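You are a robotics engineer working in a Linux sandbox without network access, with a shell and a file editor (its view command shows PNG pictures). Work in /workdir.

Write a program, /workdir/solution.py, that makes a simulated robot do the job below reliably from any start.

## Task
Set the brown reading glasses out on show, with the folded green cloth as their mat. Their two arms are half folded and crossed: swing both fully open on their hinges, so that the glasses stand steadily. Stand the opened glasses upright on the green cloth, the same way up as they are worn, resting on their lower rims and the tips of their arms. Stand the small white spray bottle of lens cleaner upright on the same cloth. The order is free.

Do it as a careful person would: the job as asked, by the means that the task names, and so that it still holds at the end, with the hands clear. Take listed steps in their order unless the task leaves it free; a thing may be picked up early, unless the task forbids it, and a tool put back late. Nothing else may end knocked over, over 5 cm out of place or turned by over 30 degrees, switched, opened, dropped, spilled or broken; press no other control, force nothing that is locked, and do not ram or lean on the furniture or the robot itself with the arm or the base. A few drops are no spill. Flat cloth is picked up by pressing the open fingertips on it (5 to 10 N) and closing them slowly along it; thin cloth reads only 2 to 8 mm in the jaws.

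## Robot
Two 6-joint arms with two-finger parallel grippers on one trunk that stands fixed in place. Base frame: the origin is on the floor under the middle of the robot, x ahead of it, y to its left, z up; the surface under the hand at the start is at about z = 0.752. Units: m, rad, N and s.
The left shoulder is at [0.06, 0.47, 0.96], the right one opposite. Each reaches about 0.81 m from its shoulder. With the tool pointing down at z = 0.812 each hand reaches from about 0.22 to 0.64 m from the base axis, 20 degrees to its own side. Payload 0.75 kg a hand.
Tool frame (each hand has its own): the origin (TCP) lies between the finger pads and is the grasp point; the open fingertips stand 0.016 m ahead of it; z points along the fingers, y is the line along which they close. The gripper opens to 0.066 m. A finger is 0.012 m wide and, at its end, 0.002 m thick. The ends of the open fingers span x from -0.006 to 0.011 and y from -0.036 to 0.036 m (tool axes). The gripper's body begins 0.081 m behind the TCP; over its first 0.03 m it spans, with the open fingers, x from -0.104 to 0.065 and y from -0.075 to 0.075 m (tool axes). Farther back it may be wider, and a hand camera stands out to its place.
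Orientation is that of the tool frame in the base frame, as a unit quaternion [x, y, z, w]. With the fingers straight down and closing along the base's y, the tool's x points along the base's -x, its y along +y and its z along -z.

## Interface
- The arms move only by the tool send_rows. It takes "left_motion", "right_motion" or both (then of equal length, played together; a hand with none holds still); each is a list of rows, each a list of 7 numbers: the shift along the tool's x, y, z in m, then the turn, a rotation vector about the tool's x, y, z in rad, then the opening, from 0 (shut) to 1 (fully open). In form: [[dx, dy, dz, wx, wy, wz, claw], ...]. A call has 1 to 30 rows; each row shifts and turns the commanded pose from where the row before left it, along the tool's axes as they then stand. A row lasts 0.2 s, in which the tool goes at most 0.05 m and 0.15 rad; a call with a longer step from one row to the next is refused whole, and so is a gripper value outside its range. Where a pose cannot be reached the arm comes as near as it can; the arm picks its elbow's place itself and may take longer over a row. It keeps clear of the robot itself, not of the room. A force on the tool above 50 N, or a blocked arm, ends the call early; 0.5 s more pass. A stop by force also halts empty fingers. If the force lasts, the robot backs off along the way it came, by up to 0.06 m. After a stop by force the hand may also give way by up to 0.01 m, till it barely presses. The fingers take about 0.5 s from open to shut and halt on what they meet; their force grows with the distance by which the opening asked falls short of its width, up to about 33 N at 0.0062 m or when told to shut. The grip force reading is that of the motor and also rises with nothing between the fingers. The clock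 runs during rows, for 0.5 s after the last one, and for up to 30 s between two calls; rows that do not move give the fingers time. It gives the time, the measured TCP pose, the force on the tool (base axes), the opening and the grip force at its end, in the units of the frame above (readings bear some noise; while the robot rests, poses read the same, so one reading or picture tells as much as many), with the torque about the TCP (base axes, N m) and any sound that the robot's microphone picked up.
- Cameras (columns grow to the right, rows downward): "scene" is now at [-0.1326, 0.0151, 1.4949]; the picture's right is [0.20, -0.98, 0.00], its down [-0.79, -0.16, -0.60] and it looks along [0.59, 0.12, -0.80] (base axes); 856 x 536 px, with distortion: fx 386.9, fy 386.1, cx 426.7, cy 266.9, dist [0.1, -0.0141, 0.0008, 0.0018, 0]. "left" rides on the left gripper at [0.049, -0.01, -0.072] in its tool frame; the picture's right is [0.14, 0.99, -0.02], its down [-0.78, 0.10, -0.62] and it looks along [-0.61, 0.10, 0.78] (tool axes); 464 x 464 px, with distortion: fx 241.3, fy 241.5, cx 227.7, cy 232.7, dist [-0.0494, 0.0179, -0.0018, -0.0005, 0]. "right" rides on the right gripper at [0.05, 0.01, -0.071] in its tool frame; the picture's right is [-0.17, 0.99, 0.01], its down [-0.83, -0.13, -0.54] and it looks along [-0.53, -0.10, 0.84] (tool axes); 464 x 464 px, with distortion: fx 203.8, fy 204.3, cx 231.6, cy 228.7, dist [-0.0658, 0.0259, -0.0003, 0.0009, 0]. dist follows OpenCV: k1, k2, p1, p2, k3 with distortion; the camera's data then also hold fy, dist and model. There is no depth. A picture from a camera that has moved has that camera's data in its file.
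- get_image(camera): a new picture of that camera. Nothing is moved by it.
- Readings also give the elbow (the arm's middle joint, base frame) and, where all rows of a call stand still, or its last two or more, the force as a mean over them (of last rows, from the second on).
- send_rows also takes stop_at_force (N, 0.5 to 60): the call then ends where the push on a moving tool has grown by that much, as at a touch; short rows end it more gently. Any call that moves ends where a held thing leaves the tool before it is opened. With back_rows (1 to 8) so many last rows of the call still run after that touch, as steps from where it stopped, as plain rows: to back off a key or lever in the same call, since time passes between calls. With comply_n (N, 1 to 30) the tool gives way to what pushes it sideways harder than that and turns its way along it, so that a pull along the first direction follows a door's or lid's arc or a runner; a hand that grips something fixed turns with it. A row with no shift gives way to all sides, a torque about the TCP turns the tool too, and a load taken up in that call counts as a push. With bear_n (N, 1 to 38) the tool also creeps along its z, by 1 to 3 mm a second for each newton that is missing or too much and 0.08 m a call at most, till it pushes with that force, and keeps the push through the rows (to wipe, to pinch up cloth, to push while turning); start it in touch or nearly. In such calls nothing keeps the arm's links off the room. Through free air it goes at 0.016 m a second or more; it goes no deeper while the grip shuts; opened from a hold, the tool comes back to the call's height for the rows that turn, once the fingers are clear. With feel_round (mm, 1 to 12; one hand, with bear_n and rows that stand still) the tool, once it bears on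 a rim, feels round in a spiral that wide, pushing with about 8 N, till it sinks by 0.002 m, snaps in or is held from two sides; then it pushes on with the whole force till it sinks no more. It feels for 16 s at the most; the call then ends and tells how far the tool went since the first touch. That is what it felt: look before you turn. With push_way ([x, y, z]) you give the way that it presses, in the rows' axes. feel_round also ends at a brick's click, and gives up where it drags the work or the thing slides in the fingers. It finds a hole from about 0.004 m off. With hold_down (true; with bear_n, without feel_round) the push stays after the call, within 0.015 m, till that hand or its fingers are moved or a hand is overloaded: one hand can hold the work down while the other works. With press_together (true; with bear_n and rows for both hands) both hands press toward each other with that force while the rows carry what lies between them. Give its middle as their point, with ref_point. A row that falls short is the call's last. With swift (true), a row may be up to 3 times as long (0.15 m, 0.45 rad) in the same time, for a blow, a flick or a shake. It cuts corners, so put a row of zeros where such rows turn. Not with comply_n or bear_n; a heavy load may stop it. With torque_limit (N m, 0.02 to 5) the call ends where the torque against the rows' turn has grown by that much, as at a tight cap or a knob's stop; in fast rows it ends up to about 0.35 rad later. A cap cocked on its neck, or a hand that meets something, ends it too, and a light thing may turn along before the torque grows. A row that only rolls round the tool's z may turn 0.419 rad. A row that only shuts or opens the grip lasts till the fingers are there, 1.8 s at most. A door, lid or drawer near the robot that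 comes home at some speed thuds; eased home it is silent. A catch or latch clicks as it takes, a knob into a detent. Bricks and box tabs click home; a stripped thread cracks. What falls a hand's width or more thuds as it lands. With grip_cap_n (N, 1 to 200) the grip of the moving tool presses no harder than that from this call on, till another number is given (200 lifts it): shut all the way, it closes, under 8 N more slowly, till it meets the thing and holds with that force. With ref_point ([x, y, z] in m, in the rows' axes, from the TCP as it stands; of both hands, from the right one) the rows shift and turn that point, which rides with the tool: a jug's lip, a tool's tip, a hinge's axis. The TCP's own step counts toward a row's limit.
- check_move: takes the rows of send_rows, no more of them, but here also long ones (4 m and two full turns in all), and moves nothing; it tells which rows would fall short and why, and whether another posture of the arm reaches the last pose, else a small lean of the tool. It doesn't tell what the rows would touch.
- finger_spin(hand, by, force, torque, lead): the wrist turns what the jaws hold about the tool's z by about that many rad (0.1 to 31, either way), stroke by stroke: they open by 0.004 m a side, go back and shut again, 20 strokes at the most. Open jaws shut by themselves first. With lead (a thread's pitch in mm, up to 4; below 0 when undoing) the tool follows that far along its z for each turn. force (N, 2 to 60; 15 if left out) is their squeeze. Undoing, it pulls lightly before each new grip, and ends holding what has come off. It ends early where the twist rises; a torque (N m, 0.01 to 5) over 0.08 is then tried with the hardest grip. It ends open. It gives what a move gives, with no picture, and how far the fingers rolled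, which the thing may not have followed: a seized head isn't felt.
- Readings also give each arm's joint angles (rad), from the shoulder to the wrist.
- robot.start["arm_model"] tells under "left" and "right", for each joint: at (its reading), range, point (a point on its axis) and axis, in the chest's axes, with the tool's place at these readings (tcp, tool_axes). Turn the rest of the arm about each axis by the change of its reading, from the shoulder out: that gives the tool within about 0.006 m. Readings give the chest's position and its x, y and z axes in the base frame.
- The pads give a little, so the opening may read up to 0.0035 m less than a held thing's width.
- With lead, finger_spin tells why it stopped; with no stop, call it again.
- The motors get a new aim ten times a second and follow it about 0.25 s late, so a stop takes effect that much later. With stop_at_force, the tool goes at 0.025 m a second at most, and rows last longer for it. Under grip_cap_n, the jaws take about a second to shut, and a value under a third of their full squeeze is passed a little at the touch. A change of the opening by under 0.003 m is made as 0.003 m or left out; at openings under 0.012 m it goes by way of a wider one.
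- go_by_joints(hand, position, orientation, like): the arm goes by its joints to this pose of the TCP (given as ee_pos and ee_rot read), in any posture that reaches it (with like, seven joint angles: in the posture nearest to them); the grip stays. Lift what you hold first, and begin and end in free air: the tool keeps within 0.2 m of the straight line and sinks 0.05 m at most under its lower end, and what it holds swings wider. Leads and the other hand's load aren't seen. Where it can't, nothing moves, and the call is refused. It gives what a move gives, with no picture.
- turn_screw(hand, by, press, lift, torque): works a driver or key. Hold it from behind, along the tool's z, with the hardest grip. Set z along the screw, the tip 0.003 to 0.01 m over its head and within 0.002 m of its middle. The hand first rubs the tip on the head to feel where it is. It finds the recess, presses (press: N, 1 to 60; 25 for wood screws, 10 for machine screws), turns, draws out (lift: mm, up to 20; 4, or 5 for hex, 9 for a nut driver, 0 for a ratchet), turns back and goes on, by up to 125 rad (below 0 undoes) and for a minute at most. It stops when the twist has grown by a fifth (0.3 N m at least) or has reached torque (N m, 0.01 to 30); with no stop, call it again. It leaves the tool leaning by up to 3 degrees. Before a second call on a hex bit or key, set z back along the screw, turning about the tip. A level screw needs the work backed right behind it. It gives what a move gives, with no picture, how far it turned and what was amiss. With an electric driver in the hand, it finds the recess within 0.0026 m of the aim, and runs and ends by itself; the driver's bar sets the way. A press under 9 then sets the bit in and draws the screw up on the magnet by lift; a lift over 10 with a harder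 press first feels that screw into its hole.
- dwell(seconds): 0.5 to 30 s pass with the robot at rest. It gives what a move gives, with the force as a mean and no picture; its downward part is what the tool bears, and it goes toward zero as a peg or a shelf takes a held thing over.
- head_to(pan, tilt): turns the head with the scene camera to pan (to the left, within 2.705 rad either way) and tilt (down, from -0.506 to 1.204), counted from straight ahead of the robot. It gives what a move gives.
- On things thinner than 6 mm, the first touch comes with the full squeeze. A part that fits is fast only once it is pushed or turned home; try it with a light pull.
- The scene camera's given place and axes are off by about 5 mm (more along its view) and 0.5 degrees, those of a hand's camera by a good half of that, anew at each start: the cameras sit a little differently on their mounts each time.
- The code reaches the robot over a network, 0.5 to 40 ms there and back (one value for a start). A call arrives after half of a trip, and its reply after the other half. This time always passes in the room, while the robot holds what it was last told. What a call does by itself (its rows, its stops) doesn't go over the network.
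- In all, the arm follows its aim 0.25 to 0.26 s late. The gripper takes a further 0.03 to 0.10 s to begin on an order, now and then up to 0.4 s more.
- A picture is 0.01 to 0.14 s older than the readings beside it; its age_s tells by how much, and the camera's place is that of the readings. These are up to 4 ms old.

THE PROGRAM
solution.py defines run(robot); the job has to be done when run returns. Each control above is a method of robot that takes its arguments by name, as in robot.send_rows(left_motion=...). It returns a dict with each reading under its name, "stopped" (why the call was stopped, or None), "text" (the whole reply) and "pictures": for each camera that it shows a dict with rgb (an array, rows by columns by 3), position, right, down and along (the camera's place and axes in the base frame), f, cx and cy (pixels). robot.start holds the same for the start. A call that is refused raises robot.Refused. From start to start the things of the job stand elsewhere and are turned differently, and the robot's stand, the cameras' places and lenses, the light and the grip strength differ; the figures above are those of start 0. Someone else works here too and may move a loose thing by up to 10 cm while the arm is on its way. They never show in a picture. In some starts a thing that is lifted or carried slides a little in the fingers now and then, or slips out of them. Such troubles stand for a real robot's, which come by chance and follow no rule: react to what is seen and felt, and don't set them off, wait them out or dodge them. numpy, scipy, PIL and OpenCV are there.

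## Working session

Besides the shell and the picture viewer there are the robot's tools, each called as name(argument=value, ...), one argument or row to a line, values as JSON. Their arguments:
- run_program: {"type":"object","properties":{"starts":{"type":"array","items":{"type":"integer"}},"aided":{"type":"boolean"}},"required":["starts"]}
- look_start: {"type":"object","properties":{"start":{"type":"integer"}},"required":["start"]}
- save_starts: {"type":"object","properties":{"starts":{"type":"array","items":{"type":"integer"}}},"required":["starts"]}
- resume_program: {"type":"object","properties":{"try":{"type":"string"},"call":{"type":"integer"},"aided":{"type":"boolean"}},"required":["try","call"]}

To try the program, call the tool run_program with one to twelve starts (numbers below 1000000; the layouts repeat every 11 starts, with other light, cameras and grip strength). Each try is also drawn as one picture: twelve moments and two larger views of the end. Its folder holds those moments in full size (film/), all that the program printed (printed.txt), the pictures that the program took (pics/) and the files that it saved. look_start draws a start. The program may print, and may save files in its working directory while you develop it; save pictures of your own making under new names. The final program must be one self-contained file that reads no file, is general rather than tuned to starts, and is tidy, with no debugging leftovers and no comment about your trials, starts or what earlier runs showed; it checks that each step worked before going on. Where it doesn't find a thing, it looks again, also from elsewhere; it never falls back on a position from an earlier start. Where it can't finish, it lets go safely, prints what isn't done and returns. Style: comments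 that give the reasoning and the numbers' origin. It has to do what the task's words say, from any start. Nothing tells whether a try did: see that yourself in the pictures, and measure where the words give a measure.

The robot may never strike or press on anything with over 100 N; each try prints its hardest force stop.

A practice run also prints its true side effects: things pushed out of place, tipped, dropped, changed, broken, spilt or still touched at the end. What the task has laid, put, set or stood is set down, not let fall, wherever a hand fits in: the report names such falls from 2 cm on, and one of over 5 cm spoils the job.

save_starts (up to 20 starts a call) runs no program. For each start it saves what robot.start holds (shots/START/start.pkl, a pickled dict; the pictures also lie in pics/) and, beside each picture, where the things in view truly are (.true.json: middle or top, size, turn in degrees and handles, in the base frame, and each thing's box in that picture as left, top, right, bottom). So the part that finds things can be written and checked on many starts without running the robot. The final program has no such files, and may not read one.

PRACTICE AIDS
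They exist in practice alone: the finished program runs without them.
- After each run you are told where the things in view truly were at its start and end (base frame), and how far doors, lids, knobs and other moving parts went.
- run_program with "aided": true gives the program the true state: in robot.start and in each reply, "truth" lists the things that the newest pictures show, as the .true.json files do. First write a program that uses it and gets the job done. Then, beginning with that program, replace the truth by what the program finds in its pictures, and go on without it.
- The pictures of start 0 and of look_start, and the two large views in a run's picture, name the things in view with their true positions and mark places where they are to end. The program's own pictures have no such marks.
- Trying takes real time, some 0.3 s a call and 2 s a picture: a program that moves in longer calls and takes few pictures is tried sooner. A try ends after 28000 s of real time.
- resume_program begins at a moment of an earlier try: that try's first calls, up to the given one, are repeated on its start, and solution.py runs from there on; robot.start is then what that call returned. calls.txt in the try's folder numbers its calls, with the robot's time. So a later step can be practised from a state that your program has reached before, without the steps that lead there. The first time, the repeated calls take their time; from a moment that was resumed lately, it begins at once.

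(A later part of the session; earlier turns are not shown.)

```bash
cd /workdir && cat dev/p1_kin.py dev/p2_body.py
```

```text
"""Open the reading glasses and stand them, with the spray bottle, on the green cloth."""
import contextlib
import copy
import itertools

import cv2
import numpy as np
from scipy.linalg import block_diag
from scipy.sparse import csr_matrix
from scipy.sparse.csgraph import dijkstra
from scipy.spatial import cKDTree
from scipy.spatial.transform import Rotation

# ---------------------------------------------------------------- geometry
# Poses are 4 x 4 matrices in the base frame; lengths are in m, angles in rad.

DEG = np.pi / 180
UP = np.array([0.0, 0.0, 1.0])


def unit(v):
    v = np.asarray(v, float)
    return v / (np.linalg.norm(v, axis=-1, keepdims=True) + 1e-12)


def wrap(angle):
    return (angle + np.pi) % (2 * np.pi) - np.pi


def heading(v):
    return np.arctan2(v[1], v[0])


def rot_x(a):
    c, s = np.cos(a), np.sin(a)
    return np.array([[1, 0, 0], [0, c, -s], [0, s, c]])


def rot_y(a):
    c, s = np.cos(a), np.sin(a)
    return np.array([[c, 0, s], [0, 1, 0], [-s, 0, c]])


def rot_z(a):
    c, s = np.cos(a), np.sin(a)
    return np.array([[c, -s, 0], [s, c, 0], [0, 0, 1]])


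def rot_of(vector):
    return cv2.Rodrigues(np.array(vector, float))[0]


def vector_of(rot):
    return Rotation.from_matrix(rot).as_rotvec()


def pose_of(place=(0, 0, 0), rot=None):
    pose = np.eye(4)
    pose[:3, 3] = place
    if rot is not None:
        pose[:3, :3] = rot
    return pose


def nudge(six):
    """The pose for a shift and a rotation vector."""
    return pose_of(six[:3], rot_of(six[3:6]))


def inverse(pose):
    return pose_of(-pose[:3, :3].T @ pose[:3, 3], pose[:3, :3].T)


def apply(pose, points):
    return np.asarray(points) @ pose[:3, :3].T + pose[:3, 3]


def shifted(pose, by):
    return pose_of(by) @ pose


def backed(pose, distance):
    """The tool drawn back along its fingers."""
    return pose @ pose_of([0, 0, -distance])


def line(start, end, step=0.02, turn=0.1):
    """Poses along the straight way from start (left out) to end."""
    shift, spin = end[:3, 3] - start[:3, 3], vector_of(end[:3, :3] @ start[:3, :3].T)
    count = int(max(np.linalg.norm(shift) / step, np.linalg.norm(spin) / turn)) + 1
    return [pose_of(start[:3, 3] + shift * t, rot_of(spin * t) @ start[:3, :3])
            for t in np.arange(1, count + 1) / count]


def grid_of(*values):
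    return np.array(list(itertools.product(*values)))


def leaning(way, lean, roll=0.0):
    """Tool axes with the fingers leaning from straight down toward the heading `way`.

    At roll 0 the hand's camera is on the underside."""
    return rot_z(way) @ rot_y(np.pi - lean) @ rot_z(roll)


# ---------------------------------------------------------------- the arms' build
# Lengths and ranges are those of robot.start["arm_model"]. The left arm counts its
# three rolling joints the other way round; with those signs undone both arms are alike.

HANDS = ("left", "right")
OTHER = {"left": "right", "right": "left"}
SHOULDER = {"left": np.array([0.06, 0.47, 0.96]), "right": np.array([0.06, -0.47, 0.96])}
JOINT_SIGNS = {"left": np.array([-1, 1, 1, -1, 1, -1]), "right": np.ones(6)}
UPPER_ARM, FOREARM, WRIST_TO_TCP, ELBOW_CRANK = 0.3058, 0.3, 0.1998, 0.1959
FULL_GAP = 0.066
REACH = 0.78  # from the shoulder, with elbow and wrist still a little bent
# The joints' ranges less a margin. The waist keeps each arm off the head's mast. The elbow stays short
# of full stretch and the wrist stays bent one way, because rows fall short in the singular postures.
JOINT_LOW = {hand: np.array([waist, -1.0, 0.55, -2.3, 0.25, -2.93]) for hand, waist in zip(HANDS, (-1.7, -2.3))}
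JOINT_HIGH = {hand: np.array([waist, 1.19, 2.7, 2.3, 2.1, 2.93]) for hand, waist in zip(HANDS, (2.3, 1.7))}
# Opposite corners of the robot's plate, and balls that cover the arms' mounts on it, as its cameras see them.
PLATE_LOW, PLATE_HIGH = np.array([-0.26, -0.615, 0.765]), np.array([0.18, 0.615, 0.835])
MOUNTS = np.array([[*SHOULDER[hand][:2], z, 0.07] for hand in HANDS for z in (0.86, 0.94)])


def links(hand, q):
    """Elbow, wrist and tool pose at the joint angles q."""
    waist = rot_z(q[0])
    elbow = SHOULDER[hand] + waist @ rot_y(q[1] + ELBOW_CRANK)[:, 2] * UPPER_ARM
    forearm = waist @ rot_y(q[1] + q[2])
    wrist = elbow + forearm[:, 2] * FOREARM
    tool = forearm @ rot_z(q[3]) @ rot_y(q[4]) @ rot_z(q[5])
    return elbow, wrist, pose_of(wrist + tool[:, 2] * WRIST_TO_TCP, tool)


def tool_at(hand, q):
    return links(hand, q)[2]


def joints_for(hand, poses):
    """Joint angles for one or many tool poses, elbow up. Out of reach, the elbow comes out stretched."""
    poses = np.asarray(poses)
    x, y, z = np.moveaxis(poses[..., :3, 3] - WRIST_TO_TCP * poses[..., :3, 2] - SHOULDER[hand], -1, 0)
    span, slope, waist = np.sqrt(x * x + y * y + z * z), np.arctan2(np.hypot(x, y), z), np.arctan2(y, x)
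    excess = UPPER_ARM ** 2 - FOREARM ** 2
    upper = slope - np.arccos(np.clip((span ** 2 + excess) / (2 * UPPER_ARM * span), -1, 1))
    fore = slope + np.arccos(np.clip((span ** 2 - excess) / (2 * FOREARM * span), -1, 1))
    cw, sw, cf, sf = np.cos(waist), np.sin(waist), np.cos(fore), np.sin(fore)
    forearm_axes = np.array([[cw * cf, sw * cf, -sf], [-sw, cw, 0 * cw], [cw * sf, sw * sf, cf]])
    m = np.einsum("ij...,...jk->ik...", forearm_axes, poses[..., :3, :3])
    return np.stack([waist, upper - ELBOW_CRANK, fore - upper + ELBOW_CRANK, np.arctan2(m[1, 2], m[0, 2]),
                     np.arctan2(np.hypot(m[0, 2], m[1, 2]), m[2, 2]), np.arctan2(m[2, 1], -m[2, 0])], axis=-1)


def joint_room(hand, q):
    """How far the tightest joint is from the end of its allowed range."""
    return np.minimum(q - JOINT_LOW[hand], JOINT_HIGH[hand] - q).min(axis=-1)


def finger_corners(gap):
    """Corners of the two wedge-shaped fingers in tool axes, as the hand cameras show them."""
    sections = [(0.017, -0.007, 0.008, 0.003), (-0.055, -0.023, 0.023, 0.033)]  # z, x, x, thickness
    return [np.array([[x, side * (gap / 2 + y), z] for z, low, high, thick in sections
                      for x in (low, high) for y in (0, thick)]) for side in (1, -1)]


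def moved_balls(poses, balls):
    """Balls (x, y, z, radius), carried to one or many poses."""
    poses = np.asarray(poses)
    centres = balls[:, :3] @ np.swapaxes(poses[..., :3, :3], -1, -2) + poses[..., None, :3, 3]
    return np.concatenate([centres, np.broadcast_to(balls[:, 3:], centres.shape[:-1] + (1,))], axis=-1)


def hand_balls(poses, gap):
    """Balls that cover a hand: fingers, rail, camera, bracket and wrist."""
    balls = [[0, side * (gap / 2 + y), z, r] for y, z, r in
             ((0.001, 0.007, 0.009), (0.003, -0.02, 0.017), (0.008, -0.055, 0.026)) for side in (1, -1)]
    balls += [[0, side * y, z, r] for y, z, r in ((0.058, -0.095, 0.025), (0.023, -0.1, 0.033)) for side in (1, -1)]
    balls += [[0.052, 0, -0.085, 0.018], [-0.08, 0, -0.11, 0.034], [-0.045, 0, -0.135, 0.025],
              [0, 0, -0.15, 0.042], [0, 0, -0.2, 0.045]]
    return moved_balls(poses, np.array(balls))


FINGER_BALLS = 6  # the first so many of the balls are the fingers'


def arm_balls(hand, poses, gap):
    """Balls that cover a hand and its forearm."""
    poses = np.asarray(poses)
    q = joints_for(hand, poses)
    waist, fore = q[..., 0], q[..., 1] + q[..., 2]
    along = np.stack([np.cos(waist) * np.sin(fore), np.sin(waist) * np.sin(fore), np.cos(fore), 0 * fore], axis=-1)
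    balls = hand_balls(poses, gap)
    return np.concatenate([balls, balls[..., -1:, :] - along[..., None, :] * np.linspace(0.06, FOREARM, 5)[:, None]],
                          axis=-2)


def ball_gap(a, b):
    """The least distance between two sets of balls (or between many pairs of sets)."""
    a, b = a[..., :, None, :], b[..., None, :, :]
    return (np.linalg.norm(a[..., :3] - b[..., :3], axis=-1) - a[..., 3] - b[..., 3]).min(axis=(-1, -2), initial=1.0)


def block_gap(balls, *outside):
    """The least distance of balls from a block, given how far their centres lie outside each of its faces."""
    outside = np.array(outside)
    return (np.linalg.norm(np.maximum(outside, 0), axis=0) + np.minimum(outside.max(axis=0), 0)
            - balls[..., 3]).min(axis=-1)


def behind_plate(eye, rays):
    """Whether the robot's plate cuts these downward lines of sight."""
    drop = eye[..., 2:] - PLATE_HIGH[2]
    points = eye + rays * drop / np.maximum(-rays[..., 2:], 1e-3)
    return (drop[..., 0] > 0) & (np.maximum(PLATE_LOW - points, points - PLATE_HIGH).max(axis=-1) < 0.005)


def plate_gap(balls):
    return block_gap(balls, *np.moveaxis(np.maximum(PLATE_LOW - balls[..., :3], balls[..., :3] - PLATE_HIGH), -1, 0))
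```

```bash
cd /workdir && sed -n 1,400p dev/p3_see.py
```

```text
# ---------------------------------------------------------------- pictures

SEARCH_STEP = 0.011  # about four pixels of the scene camera
FINEST_WIRE = 1.4  # pixels
BINS = 8  # line directions told apart in the evidence maps


def blur(image, sigma):
    return cv2.GaussianBlur(image, (0, 0), sigma)


def disc(radius):
    return cv2.getStructuringElement(cv2.MORPH_ELLIPSE, (2 * radius + 1,) * 2)


def slid(image, du, dv):
    """The image as read at an offset of (du, dv) pixels."""
    return cv2.warpAffine(image, np.float32([[1, 0, du], [0, 1, dv]]), image.shape[1::-1],
                          flags=cv2.INTER_LINEAR | cv2.WARP_INVERSE_MAP, borderMode=cv2.BORDER_REPLICATE)


def flanks(image, distance):
    """For each line direction: the image read on either side of the line."""
    for angle in np.arange(BINS) * np.pi / BINS:
        du, dv = -np.sin(angle) * distance, np.cos(angle) * distance
        yield slid(image, du, dv), slid(image, -du, -dv)


def squashed(maps, half):
    """Keep what is line-like, not spot-like, and scale it to 0..1 (0.5 at `half`)."""
    maps = np.maximum(np.array(maps), 0)
    maps = np.maximum(maps - 0.5 * np.roll(maps, BINS // 2, axis=0), 0)
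    return maps / (maps + np.float32(half))


class View:
    """An undistorted picture, with the state of the arms when it was taken."""

    def __init__(self, camera, picture, joints, tools, gaps):
        self.camera, self.joints, self.tools, self.gaps = camera, joints, tools, gaps
        self.focal = np.array([picture["f"], picture.get("fy", picture["f"])])
        self.middle = np.array([picture["cx"], picture["cy"]])
        matrix = np.array([[self.focal[0], 0, self.middle[0]], [0, self.focal[1], self.middle[1]], [0, 0, 1]])
        rgb = np.ascontiguousarray(picture["rgb"])
        self.height, self.width = rgb.shape[:2]
        u, v = cv2.initUndistortRectifyMap(matrix, np.array(picture.get("dist", np.zeros(5)), float), None,
                                           matrix, (self.width, self.height), cv2.CV_32FC1)
        self.rgb = cv2.remap(rgb, u, v, cv2.INTER_CUBIC, borderMode=cv2.BORDER_REPLICATE)
        # In logarithms, brightness and colour cast drop out of differences; 12 tames the grain in the dark.
        self.log = np.log(self.rgb.astype(np.float32) + 12)
        red, green, blue = blur(self.log, 0.6).transpose(2, 0, 1)
        self.green = green - np.maximum(red, blue)
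        self.white = (red + green) / 2  # the desk mat is bluish, so blue is left out
        self.bright = np.percentile(self.white, 95)
        axes = np.column_stack([picture["right"], picture["down"], picture["along"]])
        self.given = pose_of(picture["position"], Rotation.from_matrix(axes).as_matrix())
        self.clear = ((u > 2) & (v > 2) & (u < self.width - 3) & (v < self.height - 3)).astype(np.uint8)
        self.clear[[0, -1]] = self.clear[:, [0, -1]] = 0
        if camera in HANDS:
            self.mount = inverse(tools[camera]) @ self.given
            for corners in finger_corners(gaps[camera]):
                self.blank(apply(inverse(self.mount), corners))

    def pixels(self, points):
        """Pixels of points given in the camera's axes."""
        return points[..., :2] / np.maximum(points[..., 2:], 0.005) * self.focal + self.middle

    def cells(self, pixels):
        """Row and column indices; what is outside the picture falls on its blank border."""
        return (np.clip(pixels[..., 1] + 0.5, 0, self.height - 1).astype(int),
                np.clip(pixels[..., 0] + 0.5, 0, self.width - 1).astype(int))

    def shows(self, points):
        """Whether points, given in the camera's axes, fall on the clear part of the picture."""
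        return self.clear[self.cells(self.pixels(points))] > 0

    def rays(self):
        """Each pixel's line of sight in the camera's axes."""
        rows, columns = np.indices(self.clear.shape)
        return unit(np.dstack([(np.dstack([columns, rows]) - self.middle) / self.focal, np.ones(rows.shape)]))

    def clear_sight(self):
        """The line of sight, in tool axes, that is farthest from the fingers and the picture's edge."""
        rays = self.rays() @ self.mount[:3, :3].T
        coarse = rays[::8, ::8].reshape(-1, 3)
        room, _ = cKDTree(rays[self.clear == 0][::5]).query(coarse)
        return coarse[np.argmax(room + 0.5 * coarse[:, 2])]  # rather along the fingers than across them

    def blank(self, points):
        cv2.fillConvexPoly(self.clear, cv2.convexHull(self.pixels(points).round().astype(np.int32)), 0)

    def mask_robot(self, eye, true_joints):
        """Blank out what the robot's plate hides, and any arm that does not carry this camera."""
        for hand in set(HANDS) - {self.camera}:
            elbow, _, tool = links(hand, true_joints[hand])
            for corners in finger_corners(self.gaps[hand]):
                self.blank(apply(inverse(eye) @ tool, corners))
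            balls = np.vstack([arm_balls(hand, tool, self.gaps[hand])[FINGER_BALLS:],
                               np.linspace([*SHOULDER[hand], 0.025], [*elbow, 0.025], 10)])
            for *centre, radius in moved_balls(inverse(eye), balls):
                if centre[2] > radius:
                    cv2.circle(self.clear, tuple(int(c) for c in self.pixels(np.array(centre))),
                               int(radius / centre[2] * self.focal[0]), 0, -1)
        self.clear[behind_plate(eye[:3, 3], self.rays() @ eye[:3, :3].T)] = 0

    def mat_edge(self, eye, height):
        """The long straight edge at this height where dark wood gives way to the light desk mat.

        Gives its contrast, and a pose on the floor under it whose x axis points into the desk."""
        ways, distances = np.arange(-130, 131, 1.5) * DEG, np.arange(0.2, 1.1, 0.01)
        grid = grid_of(distances, np.arange(-0.7, 0.71, 0.02), [height]).reshape(len(distances), -1, 3)
        cells = self.cells(self.pixels(np.array([apply(inverse(eye), grid @ rot_z(way).T) for way in ways])))
        white, clear = self.white[cells], self.clear[cells]
        steps = ((white[:, 2:] - white[:, :-2]) * clear[:, 2:] * clear[:, :-2]).mean(axis=2)
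        way, distance = np.unravel_index(steps.argmax(), steps.shape)
        return steps.max(), pose_of(rot=rot_z(ways[way])) @ pose_of([distances[distance + 1], 0, 0])


# ---------------------------------------------------------------- the things' shapes
# A thing's state is x, y, z of its foot, yaw, pitch, roll, size, and for the glasses the
# two fold angles. Outlines are in the thing's own axes and were triangulated from hand
# camera pictures. Each gives points, their tangents and the number of their part.

POSE, SIZE, FOLDS = slice(6), 6, slice(7, None)
ANY_FOLD = 40 * DEG  # half the hinges' range


def strokes(*curves):
    """Join polylines, each given with its part's number, into one outline."""
    return (np.vstack([c for c, _ in curves]), np.vstack([unit(np.gradient(c, axis=0)) for c, _ in curves]),
            np.concatenate([np.full(len(c), part) for c, part in curves]))


def state_pose(state):
    return pose_of(state[:3], rot_z(state[3]) @ rot_y(state[4]) @ rot_x(state[5]))


def pose_state(pose, near):
    """Place and angles of a pose, each angle within half a turn of those of the state `near`."""
    m = pose[:3, :3]
    angles = np.array([np.arctan2(m[1, 0], m[0, 0]), -np.arcsin(np.clip(m[2, 0], -1, 1)),
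                       np.arctan2(m[2, 1], m[2, 2])])
    return np.r_[pose[:3, 3], near[3:6] + wrap(angles - near[3:6])]


class Shape:
    """SIZES and YAWS set the grid of a search; EXTRA is the usual size (and folds) of the thing.

    FEET are the discs (x, y, z, radius) on which it is to stand in the end. `balls` cover a thing that
    can be gripped, and `pinched` gives points that come to lie midway between the pads in some hold."""
    WIRE = 0.0  # the breadth of the outline itself
    PLAIN = 0.35  # the mean evidence that a true outline has at the least

    def likeness(self, view, eye, state):
        """How well (0..1) the colours within the outline suit the thing."""
        return 1.0

    def shortlist(self, view, eye, states, slack):
        """Those of many states, each good to `slack` pixels, that are worth a closer look."""
        return states

    @staticmethod
    def colours(view, eye, state, points, image):
        """The image's values at those of the thing's points that are in sight."""
        cells = view.cells(view.pixels(apply(inverse(eye) @ state_pose(state), points * state[6])))
        seen = view.clear[cells] > 0
        return image[cells][seen] if seen.any() else 0 * image[cells]

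    def outline_from(self, eye, state):
        return self.outline(apply(inverse(state_pose(state)), eye[:3, 3]) / state[6])

    def mishaps(self, state):
        """Other states in which a knock or a fall may leave the thing."""
        return []

    def bent(self, states, points, parts):
        return points[None]

    def placed(self, states, points, parts):
        """Outline points in the base frame, for each of many states."""
        turns = Rotation.from_euler("ZYX", states[:, 3:6]).as_matrix() * states[:, 6, None, None]
        return self.bent(states, points, parts) @ turns.transpose(0, 2, 1) + states[:, None, :3]


class Glasses(Shape):
    """The unit is the distance of the hinges; x runs to the left hinge, y back along the arms.

    Parts: 0 the front, 1 the left arm, 2 the right arm. A fold of 0 is fully open."""
    name = "glasses"
    HINGE = np.array([0.5, -0.3, 0.231])
    BRIDGE = np.array([0.0, -0.378, 0.235])
    MIDDLE = np.array([0.0, 0.1, 0.15])
    FEET = np.array([[0.27, -0.365, 0, 0], [-0.27, -0.365, 0, 0], [0.472, 0.69, 0, 0], [-0.472, 0.69, 0, 0]])
    SIDES = {1: 1, 2: -1}
    WIRE = 0.003
    SIZES, YAWS = (0.121, 0.131, 0.141), 36
    EXTRA, EXTRA_SIGMA = [0.131, 38 * DEG, 38 * DEG], [0.012, 5 * DEG, 5 * DEG]
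    # Along an arm from its hinge: length, inward curve and drop.
    ARM = np.array([[0, -0.002, 0.003], [0.42, -0.001, 0.024], [0.65, 0.004, 0.037], [0.73, 0.008, 0.047],
                    [0.8, 0.013, 0.07], [0.86, 0.019, 0.106], [0.92, 0.024, 0.151], [0.99, 0.029, 0.211]])

    def arm_points(self, part, lengths):
        """Points of an open arm at these lengths from its hinge."""
        inward, drop = (np.interp(lengths, self.ARM[:, 0], self.ARM[:, k]) for k in (1, 2))
        return (self.HINGE + np.column_stack([-inward, lengths, -drop])) * [self.SIDES[part], 1, 1]

    def outline(self, eye=None):
        t = np.linspace(0, 2 * np.pi, 28, endpoint=False)
        r = 1 - 0.021 * np.sin(2 * t) - 0.005 * np.cos(3 * t) + 0.043 * np.sin(3 * t) - 0.011 * np.cos(4 * t)
        x, z = 0.199 * r * np.cos(t), 0.157 * r * np.sin(t)
        rim = np.column_stack([0.272 + x, -0.363 + 0.092 * x + 0.024 * z, 0.165 + z])
        u = np.linspace(-1, 1, 4)
        bridge = np.column_stack([0.05 * u, -0.387 + 0.006 * u * u, 0.236 - 0.013 * u * u])
        lengths = np.linspace(0.04, 0.98, 30)
        return strokes((rim, 0), (rim * [-1, 1, 1], 0), (bridge, 0),
                       (self.arm_points(1, lengths), 1), (self.arm_points(2, lengths), 2))

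    def wire(self, state, *parts):
        """Points (as balls without girth, in m) along these parts, as they are folded in this state."""
        points, _, owners = self.outline()
        points = self.bent(state[None], points, owners)[0, np.isin(owners, parts)]
        return np.column_stack([points * state[6], np.zeros(len(points))])

    def balls(self, state):
        return self.wire(state, 0, 1, 2)[::4] + [0, 0, 0, 0.005]

    def handle(self, state, part):
        """The points of a part that come to lie midway between the pads when it is gripped at the first of them."""
        if part == 0:
            return (self.BRIDGE + [[0, 0, 0], [0.1, 0, 0], [-0.1, 0, 0], [0, 0, -0.12]]) * state[6]
        return self.wire(state, part)[[12, 9, 15], :3]  # on the straight stretch, short of where the arms cross

    def part_at(self, state, hold):
        return np.argmin([np.linalg.norm(self.handle(state, part)[0] - hold[:3, 3]) for part in range(3)])

    def pinched(self, state, hold):
        return self.handle(state, self.part_at(state, hold))[1:]

    def mishaps(self, state):
        return [np.r_[state[:7], folds] for folds in itertools.product(np.array([5, 35, 65]) * DEG, repeat=2)]

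    def likeness(self, view, eye, state):
        """Folded flat, the outline would fit any bundle of stripes."""
        return float(state[FOLDS].max() < 88 * DEG and state[FOLDS].sum() < 150 * DEG)

    def bent(self, states, points, parts):
        side = np.array([0, 1, -1])[parts]
        folds = np.maximum(states[:, FOLDS], -4 * DEG)  # the hinges stop at 0; the rest allows for errors
        angle = np.column_stack([np.zeros(len(states)), folds * [1, -1]])
        cos, sin = np.cos(angle)[:, parts], np.sin(angle)[:, parts]
        x, y = points[:, 0] - side * self.HINGE[0], points[:, 1] - self.HINGE[1]
        return np.stack([cos * x - sin * y + side * self.HINGE[0], sin * x + cos * y + self.HINGE[1],
                         np.broadcast_to(points[:, 2], cos.shape)], axis=-1)

    def evidence(self, view, width):
        """Thin lines that are browner than both their sides."""
        log = blur(view.log, 0.55 + 0.17 * width)

        def ridges(image):
            return np.array([image - (a + b) / 2 - 0.35 * abs(a - b) for a, b in flanks(image, 1.3 + width)])

        if view.camera == "scene":  # from afar the wire shows little colour, so its darkness has to count
            return squashed(ridges(log[..., 0] - 1.15 * log[..., 1]), 0.08)
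        # Being darker than mat and cloth, or lighter than the wood, mainly backs up the colour.
        # It earns a little by itself on the light mat, where a sheen can leave the thin arms grey.
        tints = np.float32([[1, -0.6, -0.4], [1, -1, 0]])  # against something yellow, blue is of no help
        brown, light = np.max([ridges(log @ tint) for tint in tints], axis=0).clip(0), log.mean(axis=2)
        most = 3 * brown + np.float32(0.08) * (blur(view.white, 5) > view.bright - 0.5)
        return squashed(brown + np.clip(np.maximum(ridges(light), ridges(-light)), 0, most), 0.2)


class Bottle(Shape):
    """Round about z, in m at size 1. Parts: 0 and 1 the two sides, 2 the ends."""
    name = "bottle"
    # Height and radius up the body and shoulder, the pump's collar and the cap.
    PROFILES = ([(0.004, 0.016), (0.056, 0.016), (0.062, 0.0148), (0.067, 0.012)],
                [(0.074, 0.0117), (0.084, 0.0117)], [(0.09, 0.0092), (0.108, 0.0088)])
    RADIUS, HEIGHT = 0.016, 0.11
    MIDDLE, FEET = UP * 0.05, np.array([[0, 0, 0, RADIUS]])
    GRASP, PUMP = UP * 0.045, UP * 0.08  # the grasp is above the centre of mass
    PLAIN = 0.45
    SIZES, YAWS, EXTRA, EXTRA_SIGMA = (1.0,), 1, [1.0], [0.03]

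    def balls(self, state):
        return np.array([[0, 0, z, r] for z, r in ((0.014, 0.018), (0.035, 0.018), (0.056, 0.018),
                                                   (0.08, 0.014), (0.101, 0.012))]) * state[6]

    def pinched(self, state, hold):
        return np.outer([0, 0.09 * state[6]], UP)

    def mishaps(self, state):
        return [state + [0, 0, self.RADIUS * state[6], yaw, 0, np.pi / 2, 0] for yaw in np.arange(0, 360, 15) * DEG]

    def outline(self, eye):
        toward = heading(eye)
        curves = []
        for part, side in enumerate((1, -1)):
            for profile in map(np.array, self.PROFILES):
                z = np.linspace(profile[0, 0], profile[-1, 0], int(np.ptp(profile[:, 0]) / 0.003) + 1)
                r = np.interp(z, *profile.T)
                # The angle round the axis at which the line of sight grazes the surface.
                graze = (r + np.gradient(r, z) * (eye[2] - z)) / np.hypot(eye[0], eye[1])
                keep = abs(graze) < 0.7
                angle = toward + side * np.arccos(np.clip(graze, -1, 1))
                if keep.sum() > 1:
                    curves.append((np.column_stack([r * np.cos(angle), r * np.sin(angle), z])[keep], part))
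        for z, r, facing, count in ((0.0012, 0.0152, eye[2] < 0, 10), (0.1095, 0.0084, eye[2] > self.HEIGHT, 7)):
            angle = toward + np.pi * facing + np.linspace(-1.2, 1.2, count)
            curves.append((np.column_stack([r * np.cos(angle), r * np.sin(angle), np.full(count, z)]), 2))
        return strokes(*curves)

    def shortlist(self, view, eye, states, slack):
        """The cap is light even in shadow, and lighter than its surroundings."""
        glint = np.minimum(view.white - view.bright + 0.35, view.white - blur(view.white, 6 * slack) - 0.2)
        glint = cv2.dilate(glint, np.ones((2 * slack + 1,) * 2, np.uint8))
        cells = view.cells(view.pixels(apply(inverse(eye), self.placed(states, UP[None] * self.HEIGHT, None)[:, 0])))
        return states[(glint[cells] > 0) | (view.clear[cells] == 0)]

    def likeness(self, view, eye, state):
        """Light, smooth inside, rather lighter than both its sides, and lightest on top, where the lamps shine on it."""
        toward = heading(apply(inverse(state_pose(state)), eye[:3, 3]))
        across = np.array([-np.sin(toward), np.cos(toward), 0])
        heights = np.r_[np.linspace(0.008, 0.056, 10), 0.078, 0.094, 0.1, 0.105]
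        radii = np.interp(heights, *np.vstack(self.PROFILES).T)

        def whiteness(offsets):
            return self.colours(view, eye, state, np.outer(heights, UP) + np.outer(offsets, across), view.white)

        inside = np.concatenate([whiteness(share * radii) for share in (-0.45, 0, 0.45)])
        level = np.median(inside)
        stands_out = min(np.clip((level - whiteness(side * (radii + 0.006))) / 0.15, -1, 1).mean() for side in (1, -1))
        top = self.colours(view, eye, state, grid_of((-0.004, 0, 0.004), (-0.004, 0, 0.004), [0.109]), view.white).max()
        telling = 0 < top < np.log(255) and abs(state[5]) < 1  # in sight, not burnt out, and facing up
        return (np.clip(2 - (view.bright - level) / 0.4, 0, 1) * np.clip(1.5 - np.abs(inside - level).mean() / 0.25, 0, 1)
                * (0.75 + 0.25 * stands_out) * (np.clip((top - level) / 0.2, 0, 1) if telling else 0.8))

    def evidence(self, view, width):
        """Edges of brightness or tint: in shadow the bottle is no lighter than the desk mat."""
        light = blur(view.log.mean(axis=2), 0.8)
        tint = blur(view.log[..., 2] - view.log[..., :2].mean(axis=2), 1.2)
        return squashed([np.hypot(a - b, 1.5 * (c - d))
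                         for (a, b), (c, d) in zip(flanks(light, 1.0), flanks(tint, 1.3))], 0.06)


class Cloth(Shape):
    """In m at size 1, with y along its longer side. All of its outline is part 0."""
    name = "cloth"
    CORNERS = np.array([[-79, 82, 8], [75.5, 82.5, 11], [80, -61, 12], [60, -85, 7], [-79.5, -72, 10],
                        [-79, 78, 1], [74, 76, 1], [75, -66, 1], [-79, -66, 1]]) / 1000
    TOP_LAYER = np.array([[-78, 80], [75, 81], [78, -62], [-78, -69]]) / 1000  # the lower layers stick out
    TOP, MIDDLE = 0.0135, UP * 0.01
    SIZES, YAWS, EXTRA, EXTRA_SIGMA = (0.85, 1.0, 1.15), 24, [1.0], [0.1]

    def outline(self, eye):
        shadow = (self.CORNERS[:, :2] - eye[:2]) / (eye[2] - self.CORNERS[:, 2:])
        hull = self.CORNERS[cv2.convexHull(shadow.astype(np.float32), returnPoints=False).ravel()]
        return strokes(*[(a + (b - a) * np.linspace(0.06, 0.94, 20)[:, None], 0)
                         for a, b in zip(hull, np.roll(hull, 1, axis=0)) if np.linalg.norm(b - a) > 0.06])

    def likeness(self, view, eye, state):
        inside = np.mgrid[-0.06:0.061:0.02, -0.06:0.061:0.02, 0.01:0.011].reshape(3, -1).T
        return float(np.median(self.colours(view, eye, state, inside, view.green)) > 0.15)

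    def evidence(self, view, width):
        """Edges of green, but for the thin gaps where the glasses hide it."""
        rgb = blur(view.rgb.astype(np.float32), 0.8)
        green = np.clip((rgb[..., 1] - np.maximum(rgb[..., 0], rgb[..., 2])), -5, None)
        green = cv2.morphologyEx(green, cv2.MORPH_CLOSE, disc(6))
        return squashed([abs(a - b) for a, b in flanks(green, 1.5)], 8)


GLASSES, BOTTLE, CLOTH = Glasses(), Bottle(), Cloth()


# ---------------------------------------------------------------- fitting a shape to a picture

class Fit:
    """A state that explains a picture, and how well it does."""

    def __init__(self, shape, state, free, information, surprise, parts, seen, strength):
        self.shape, self.state, self.free, self.information = shape, state, free, information
        self.parts, self.seen, self.strength = parts, seen, strength
        self.likeness = 1.0
        self.jumped = []  # the folds that were found far from where they were expected
        self.surprise = surprise  # standard deviations from what was expected

    def share_seen(self, part=None):
        return self.seen.mean() if part is None else self.seen[self.parts == part].mean()

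    def support(self, part=None):
        """Mean evidence (0..1) on the visible outline."""
        chosen = self.seen if part is None else self.seen & (self.parts == part)
        return self.strength[chosen].sum() / (chosen.sum() + 2)

    def lacking(self):
        """The parts that are in sight, yet not to be found where the outline has them."""
        return [part for part in range(3)
                if self.seen[self.parts == part].sum() > 15 and self.support(part) < 0.57 * self.shape.PLAIN]
```

```bash
cd /workdir && sed -n 400,730p dev/p3_see.py; cat dev/ed.py
```

```text
    def is_plain(self, share):
        """Whether this share of the outline is in sight and has evidence."""
        return self.share_seen() > share and self.support() > self.shape.PLAIN and not self.lacking()

    def is_telling(self):
        """Whether this can hardly be anything else. Stripes on the desk mat fit a bottle's sides, but not its ends."""
        return self.likeness > 0.4 and (self.shape is not BOTTLE or self.support() + self.support(2) > 1.04)

    def is_absent(self):
        """Whether the picture lacks a thing that it ought to show. That much can be told even between the fingers."""
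        return self.share_seen() > 0.1 and self.support() < self.shape.PLAIN - 0.08

    def merit(self):
        """For ranking rivals: how much of the whole outline has clear evidence."""
        return self.likeness * np.where(self.seen, np.minimum(self.strength / 0.55, 1), 0.4).mean()


class Matcher:
    """Lays the outline of one shape on one picture, as seen from the camera pose `eye`."""

    def __init__(self, shape, view, eye, points):
        """`points` are about where the outline will lie; they tell which breadths of wire to expect."""
        self.shape, self.view, self.eye = shape, view, eye
        points = apply(inverse(eye), points)
        octaves = self.octaves(points[view.shows(points)])
        self.finest, self.broadest = np.percentile(octaves, [10, 95]).round().astype(int) if len(octaves) else (0, 0)
        self.maps = np.array([shape.evidence(view, FINEST_WIRE * 2 ** octave) * view.clear
                              for octave in range(self.finest, self.broadest + 1)])
        self.softened = {}
        self.random = np.random.default_rng(0)

    def octaves(self, points):
        """How often the finest breadth has to be doubled to match a wire at these points in the camera's axes."""
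        breadth = self.shape.WIRE * self.view.focal[0] / np.maximum(points[..., 2], 0.02)
        return np.log2(np.maximum(breadth / FINEST_WIRE, 1))

    def soft(self, level):
        """Evidence spread by `level` pixels, less its surroundings so that clutter earns nothing."""
        if level not in self.softened:
            # From afar a wire is faint; bolder lines must not count for more.
            capped = np.minimum(self.maps, 0.42 if self.shape.WIRE and self.view.camera == "scene" else 1)
            spread = [np.array([blur(cv2.dilate(m * m, disc(int(0.6 * level))), 0.6 * level) for m in maps])
                      for maps in capped]
            self.softened[level] = np.array([maps - 0.7 * blur(maps.mean(axis=0), 2 + level)
                                             for maps in spread]) * self.view.clear
        return self.softened[level]

    def outline(self, state, every=1):
        return tuple(a[::every] for a in self.shape.outline_from(self.eye, state))

    def drawn(self, states, outline):
        """For each of many states: the outline's pixels, its directions, and which evidence maps apply there."""
        points, tangents, parts = outline
        both = self.shape.placed(states, np.vstack([points, points + 1e-3 * tangents]), np.tile(parts, 2))
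        points, ahead = np.split(apply(inverse(self.eye), both), 2, axis=1)
        pixels = self.view.pixels(points)
        directions = self.view.pixels(ahead) - pixels
        bins = np.rint(np.arctan2(directions[..., 1], directions[..., 0]) * BINS / np.pi).astype(int) % BINS
        octaves = np.clip(np.rint(self.octaves(points)), self.finest, self.broadest).astype(int)
        return pixels, directions, octaves - self.finest, bins

    def scores(self, states, outline, level):
        scores = []
        for batch in np.array_split(states, len(states) // 3000 + 1):
            pixels, _, octaves, bins = self.drawn(batch, outline)
            scores.append(self.soft(level)[(octaves, bins, *self.view.cells(pixels))].mean(axis=1))
        return np.concatenate(scores)

    def slopes(self, state, outline):
        """The outline's derivatives by the state, in grains: pixels, or more where a wire looks broad."""
        pixels, _, octaves, _ = self.drawn(state + 1e-5 * np.eye(len(state) + 1, len(state), -1), outline)
        grains = np.maximum(1, FINEST_WIRE * 2 ** (self.finest + octaves[0]) / 4.5)
        return (pixels[1:] - pixels[0]).transpose(1, 2, 0) / 1e-5 / grains[:, None, None], grains

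    def climb(self, mean, cov, crowd):
        """The best state within the expected scatter: keep the best guesses and scatter them ever less."""
        outline = self.outline(mean, every=2)
        in_sight = self.view.clear[self.view.cells(self.drawn(mean[None], outline)[0][0])] > 0
        slopes = self.slopes(mean, outline)[0][in_sight]
        metric = np.einsum("pik,pil->kl", slopes, slopes) / (len(slopes) + 1)
        scatter = np.sqrt(np.trace(metric @ cov))  # in pixels
        states = mean + self.draw(1.5 * cov, crowd)
        states[0] = mean
        for level in [n for n in (8, 5, 5, 3, 3, 2, 2, 1) if n <= max(3, scatter / 2)]:
            best = states[np.argsort(-self.scores(states, outline, level))[:crowd // 80]]
            step = np.linalg.inv(np.linalg.inv(cov) * 4 + metric * 8 / level ** 2)
            states = np.vstack([best, np.repeat(best, 20, axis=0) + self.draw(step, 20 * len(best))])
        return best[0]

    def draw(self, cov, count):
        return self.random.standard_normal((count, len(cov))) @ np.linalg.cholesky(cov).T

    def peaks(self, state, outline, grains, reach):
        """At each point of the outline: its pixel and normal, and the offset and strength of the best evidence."""
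        pixels, directions, octaves, bins = (a[0] for a in self.drawn(state[None], outline))
        normals = unit(directions)[:, ::-1] * [-1, 1]
        steps = np.arange(-reach, reach + 0.01, 0.25)
        grid = (pixels[:, None] + (normals * grains[:, None])[:, None] * steps[:, None]).astype(np.float32)
        profiles = np.array([[cv2.remap(m, grid, None, cv2.INTER_CUBIC) for m in maps] for maps in self.maps])
        profiles = profiles[octaves, bins, np.arange(len(pixels))]
        best = (profiles * np.exp(-0.2 * (steps / reach) ** 4)).argmax(axis=1)
        inner = (best > 0) & (best < len(steps) - 1)
        return pixels, normals, steps[best], np.maximum(profiles[np.arange(len(best)), best], 0) * inner

    def refine(self, state, mean, cov):
        """Robust least squares on the distances across the outline, held by the expectation."""
        prior = np.linalg.inv(cov)
        clear = cv2.erode(self.view.clear, np.ones((5, 5), np.uint8))
        for reach in (4, 3, 3, 2.5, 2.5, 2.5):
            outline = self.outline(state)
            slopes, grains = self.slopes(state, outline)
            pixels, normals, offsets, strength = self.peaks(state, outline, grains, reach)
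            seen = clear[self.view.cells(pixels)] > 0
            near = 1 / (1 + (offsets / (0.4 * reach)) ** 2)
            # Neighbouring points err together, so each counts as if it were only good to 1.3 pixels.
            weights = seen * near * np.minimum(strength / 0.6, 1) ** 2 / 1.3 ** 2
            across = np.einsum("pi,pik->pk", normals, slopes)
            information = across.T @ (weights[:, None] * across)
            free = information @ state + across.T @ (weights * offsets)
            state = np.linalg.solve(information + prior, free + prior @ mean)
        surprise = np.sqrt((state - mean) @ prior @ (state - mean))
        strength *= np.exp(-(offsets / 1.5) ** 4)
        return Fit(self.shape, state, free, information, surprise, outline[2], seen, strength)

    def fit(self, mean, cov, crowd=2500, spreads=(0.02, 0.2, 1)):
        """The best of the fits begun near the expectation and far from it; a far one has to be clearly better."""
        fits = [self.refine(self.climb(mean, cov * spread, crowd), mean, cov) for spread in spreads]
        fit = max(fits, key=lambda fit: fit.merit() - 0.006 * fit.surprise ** 2)
        if self.shape is GLASSES and fit.support(0) > 0.33 and fit.lacking():
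            fit = self.with_swung_arms(fit, mean, cov.copy())
        fit.likeness = self.shape.likeness(self.view, self.eye, fit.state)
        return fit

    def with_swung_arms(self, fit, mean, cov):
        """Where the glasses' front is found without an arm, seek that arm at every fold."""
        state, folds = fit.state, [SIZE + part for part in fit.lacking()]
        for fold in folds:
            states = np.tile(state, (86, 1))
            states[:, fold] = np.arange(86) * DEG
            state = states[self.scores(states, self.outline(state), 1).argmax()]
        cov[folds, folds] += ANY_FOLD ** 2
        swung = self.refine(state, mean, cov)
        swung.jumped = folds
        return swung if swung.merit() > fit.merit() + 0.05 and not swung.lacking() else fit

    def search(self, places, like, sizes, yaws, sigma, count):
        """Try the state `like` at all these places, sizes and yaws, and fit the best `count` of them."""
        places = places[self.view.shows(apply(inverse(self.eye), places))]
        if len(places) == 0:
            return []
        states = np.tile(like, (len(places), len(sizes), yaws, 1))
        states[..., :3] = places[:, None, None]
        # Yaws count from the way to the camera, so that one outline serves for a round thing.
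        states[..., 3] += heading((self.eye[:3, 3] - places).T)[:, None, None] + np.arange(yaws) * 2 * np.pi / yaws
        states[..., 6] = np.array(sizes)[:, None]
        outline = self.outline(states[len(states) // 2, 0, 0])
        states = states.reshape(-1, len(like))
        pixels_per_m = self.view.focal[0] / np.linalg.norm(places.mean(axis=0) - self.eye[:3, 3])
        level = int(np.clip(round(0.7 * SEARCH_STEP * pixels_per_m), 2, 8))
        states = self.shape.shortlist(self.view, self.eye, states, level)
        if len(states) == 0:
            return []
        for every, keep in ((max(len(outline[0]) // 13, 1), 800 * count), (2, 60 * count)):
            if len(states) > keep:
                states = states[np.argsort(-self.scores(states, [a[::every] for a in outline], level))[:keep]]
        states = states[np.argsort(-self.scores(states, outline, level))]
        fits = []
        while len(states) and len(fits) < count:
            if self.shape.likeness(self.view, self.eye, states[0]) > 0.4:
                fits.append(self.fit(states[0], np.diag(np.square(sigma)), 800, [1]))
                states = states[(np.linalg.norm(states[:, :2] - states[0, :2], axis=1) > 0.02)
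                                | (abs(wrap(states[:, 3] - states[0, 3])) > 0.3)]
            else:
                states = states[1:]
        return fits


# ---------------------------------------------------------------- what the robot believes

class Belief:
    """One Kalman filter over the things, the desk's height and the robot's own errors.

    The joints' true angles differ from their readings by offsets and by sag, and the cameras
    sit a little off their given places. Every outline that is fitted tells about all of these,
    so the arms calibrate themselves as they look. A held thing is kept relative to its hand."""

    def __init__(self, joints=None):
        self.x, self.cov, self.at = np.zeros(0), np.zeros((0, 0)), {}
        self.holder = {}
        self.reset("desk", [0.75], [0.05])  # about 0.752, give or take 8 percent
        self.reset("view", np.zeros(6), np.ones(6))
        self.reset("scene camera", np.zeros(6), [0.004, 0.004, 0.008] + [0.45 * DEG] * 3)
        for hand in HANDS:
            self.reset(hand, np.zeros(9), np.array([1.2, 1.5, 2, 3, 3, 3, 0.7, 0.7, 0.7]) * DEG)
            self.reset(hand + " camera", np.zeros(6), [0.002, 0.002, 0.003] + [0.3 * DEG] * 3)
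        for hand, q in (joints or {}).items():
            # The fingertips lie degrees but only millimetres from their reading: the offsets largely cancel.
            self.learn_zero(lambda x: (tool_at(hand, self.true_joints(hand, q, x)) - tool_at(hand, q))[:3, 3],
                            [0.005] * 3)

    def __getitem__(self, name):
        return self.x[self.at[name]].copy()

    def __contains__(self, name):
        return name in self.at

    def copy(self):
        return copy.deepcopy(self)

    def restore(self, earlier):
        vars(self).update(vars(earlier.copy()))

    def sigma(self, name):
        return np.sqrt(np.diag(self.cov)[self.at[name]])

    def reset(self, name, mean, sigma, which=slice(None)):
        """Start (some of) a block's numbers afresh."""
        if name not in self.at:
            self.at[name] = np.arange(len(self.x), len(self.x) + len(mean))
            self.x, self.cov = np.r_[self.x, mean], block_diag(self.cov, np.eye(len(mean)))
        index = self.at[name][which]
        self.cov[index, :] = self.cov[:, index] = 0
        self.x[index], self.cov[index, index] = mean, np.square(sigma)

    def loosen(self, name, sigma, which=POSE):
        """Allow for an unknown change of some of a block's numbers."""
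        index = self.at[name][which]
        self.cov[index, index] += np.square(sigma)

    def slip(self, name, sigma):
        """Allow for a held thing having slid along the tool's axes and turned about them."""
        index, undo, state = self.at[name][:6], self.holder[name][1], self[name]
        _, slopes = self.linear(lambda six: pose_state(inverse(undo) @ nudge(six) @ undo @ state_pose(state), state),
                                np.zeros(6))
        self.cov[np.ix_(index, index)] += slopes @ np.diag(np.square(sigma)) @ slopes.T

    def linear(self, function, x):
        """Value and derivatives of a function of the filter's numbers."""
        value = np.atleast_1d(function(x))
        return value, np.column_stack([(function(x + step) - value) / 1e-6 for step in 1e-6 * np.eye(len(x))])

    def learn(self, function, information, free):
        """Take in a measurement of function(x), given as information matrix and vector."""
        x = self.x
        for _ in range(3):
            value, slopes = self.linear(function, x)
            spread = self.cov @ slopes.T
            gain = spread @ np.linalg.inv(np.eye(len(value)) + information @ slopes @ spread)
            x = self.x + gain @ (free - information @ (value + slopes @ (self.x - x)))
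        cov = self.cov - gain @ information @ spread.T
        self.x, self.cov = x, (cov + cov.T) / 2

    def learn_zero(self, function, sigma):
        self.learn(function, np.diag(1 / np.square(sigma)), np.zeros(len(sigma)))

    def true_joints(self, hand, q, x=None):
        errors = (self.x if x is None else x)[self.at[hand]]
        # Sag grows with the level lever of what hangs beyond shoulder, elbow and wrist.
        upper, fore = np.sin(q[1] + ELBOW_CRANK), np.sin(q[1] + q[2])
        tool = np.sin(q[1] + q[2]) * np.cos(q[4]) + np.cos(q[1] + q[2]) * np.sin(q[4]) * np.cos(q[3])
        sag = errors[6:] * [upper - 0.7, fore - 1 + tool / 3, tool]
        return q + errors[:6] + [0, sag[0], sag[1], 0, sag[2], 0]

    def correction(self, hand, q, x=None):
        """What turns a pose that is read at the joint angles q into the true one."""
        return tool_at(hand, self.true_joints(hand, q, x)) @ inverse(tool_at(hand, q))

    def eye(self, view, x=None):
        """The true pose of a picture's camera."""
        x = self.x if x is None else x
        eye = view.given @ nudge(x[self.at[view.camera + " camera"]] + x[self.at["view"]])
        return self.correction(view.camera, view.joints[view.camera], x) @ eye if view.camera in HANDS else eye

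    def pose(self, name, arms, x=None):
        """A thing's pose, with the arms as they stand in `arms` (a view or the robot)."""
        pose = state_pose((self.x if x is None else x)[self.at[name]])
        if name in self.holder:
            hand, undo = self.holder[name]
            pose = self.correction(hand, arms.joints[hand], x) @ arms.tools[hand] @ undo @ pose
        return pose

    def hand_over(self, name, arms, hand):
        """From now on the thing rides with this hand, or (None) stays where it is."""
        index, pose = self.at[name][:6], self.pose(name, arms)
        near = pose_state(pose, self[name])
        undo = None if hand is None else inverse(arms.tools[hand])

        def rewritten(x):
            pose = self.pose(name, arms, x)
            if hand is not None:
                pose = inverse(self.correction(hand, arms.joints[hand], x)) @ pose
            x = x.copy()
            x[index] = pose_state(pose, near)
            return x

        self.x, slopes = self.linear(rewritten, self.x)
        self.cov = slopes @ self.cov @ slopes.T
        self.holder.pop(name, None)
        if hand is not None:
            self.holder[name] = hand, undo

    def begin(self, view):
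        """Open a new picture. Play in the joints puts each one a little off the calibration."""
        shift, turn = (0.001, 0.3 * DEG) if view.camera in HANDS else (0.0003, 0.03 * DEG)
        self.reset("view", np.zeros(6), [shift] * 3 + [turn] * 3)
        view.mask_robot(self.eye(view), {hand: self.true_joints(hand, view.joints[hand]) for hand in HANDS})

    def apparent(self, name, view):
        """The function that gives a thing's state as it seems from where the camera is now believed to be."""
        eye = self.eye(view)
        near = pose_state(self.pose(name, view), self[name])
        return lambda x: np.r_[pose_state(eye @ inverse(self.eye(view, x)) @ self.pose(name, view, x), near),
                               x[self.at[name][6:]]]

    def expect(self, name, view):
        mean, slopes = self.linear(self.apparent(name, view), self.x)
        return mean, slopes @ self.cov @ slopes.T + 1e-10 * np.eye(len(mean))

    def match(self, shape, view):
        """Fit a thing near where it is expected."""
        mean, cov = self.expect(shape.name, view)
        eye = self.eye(view)
        points, _, parts = shape.outline_from(eye, mean)
        return Matcher(shape, view, eye, shape.placed(mean[None], points, parts)[0]).fit(mean, cov)

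    def accept(self, shape, view, fit, weight=1.0):
        self.loosen(shape.name, ANY_FOLD, fit.jumped)
        self.learn(self.apparent(shape.name, view), weight * fit.information, weight * fit.free)

def sub(f,a,b):
    s=open(f).read(); assert s.count(a)==1,(f,a,s.count(a)); open(f,'w').write(s.replace(a,b))
def between(f,a,b,new):
    s=open(f).read(); i=s.index(a); j=s.index(b,i); open(f,'w').write(s[:i]+new+s[j:])
KIN,BODY,SEE,ARMS,PLAN,JOB,TAIL=['dev/'+n+'.py' for n in 'p1_kin p2_body p3_see p4_arms p5_plan p6_job tail'.split()]
```

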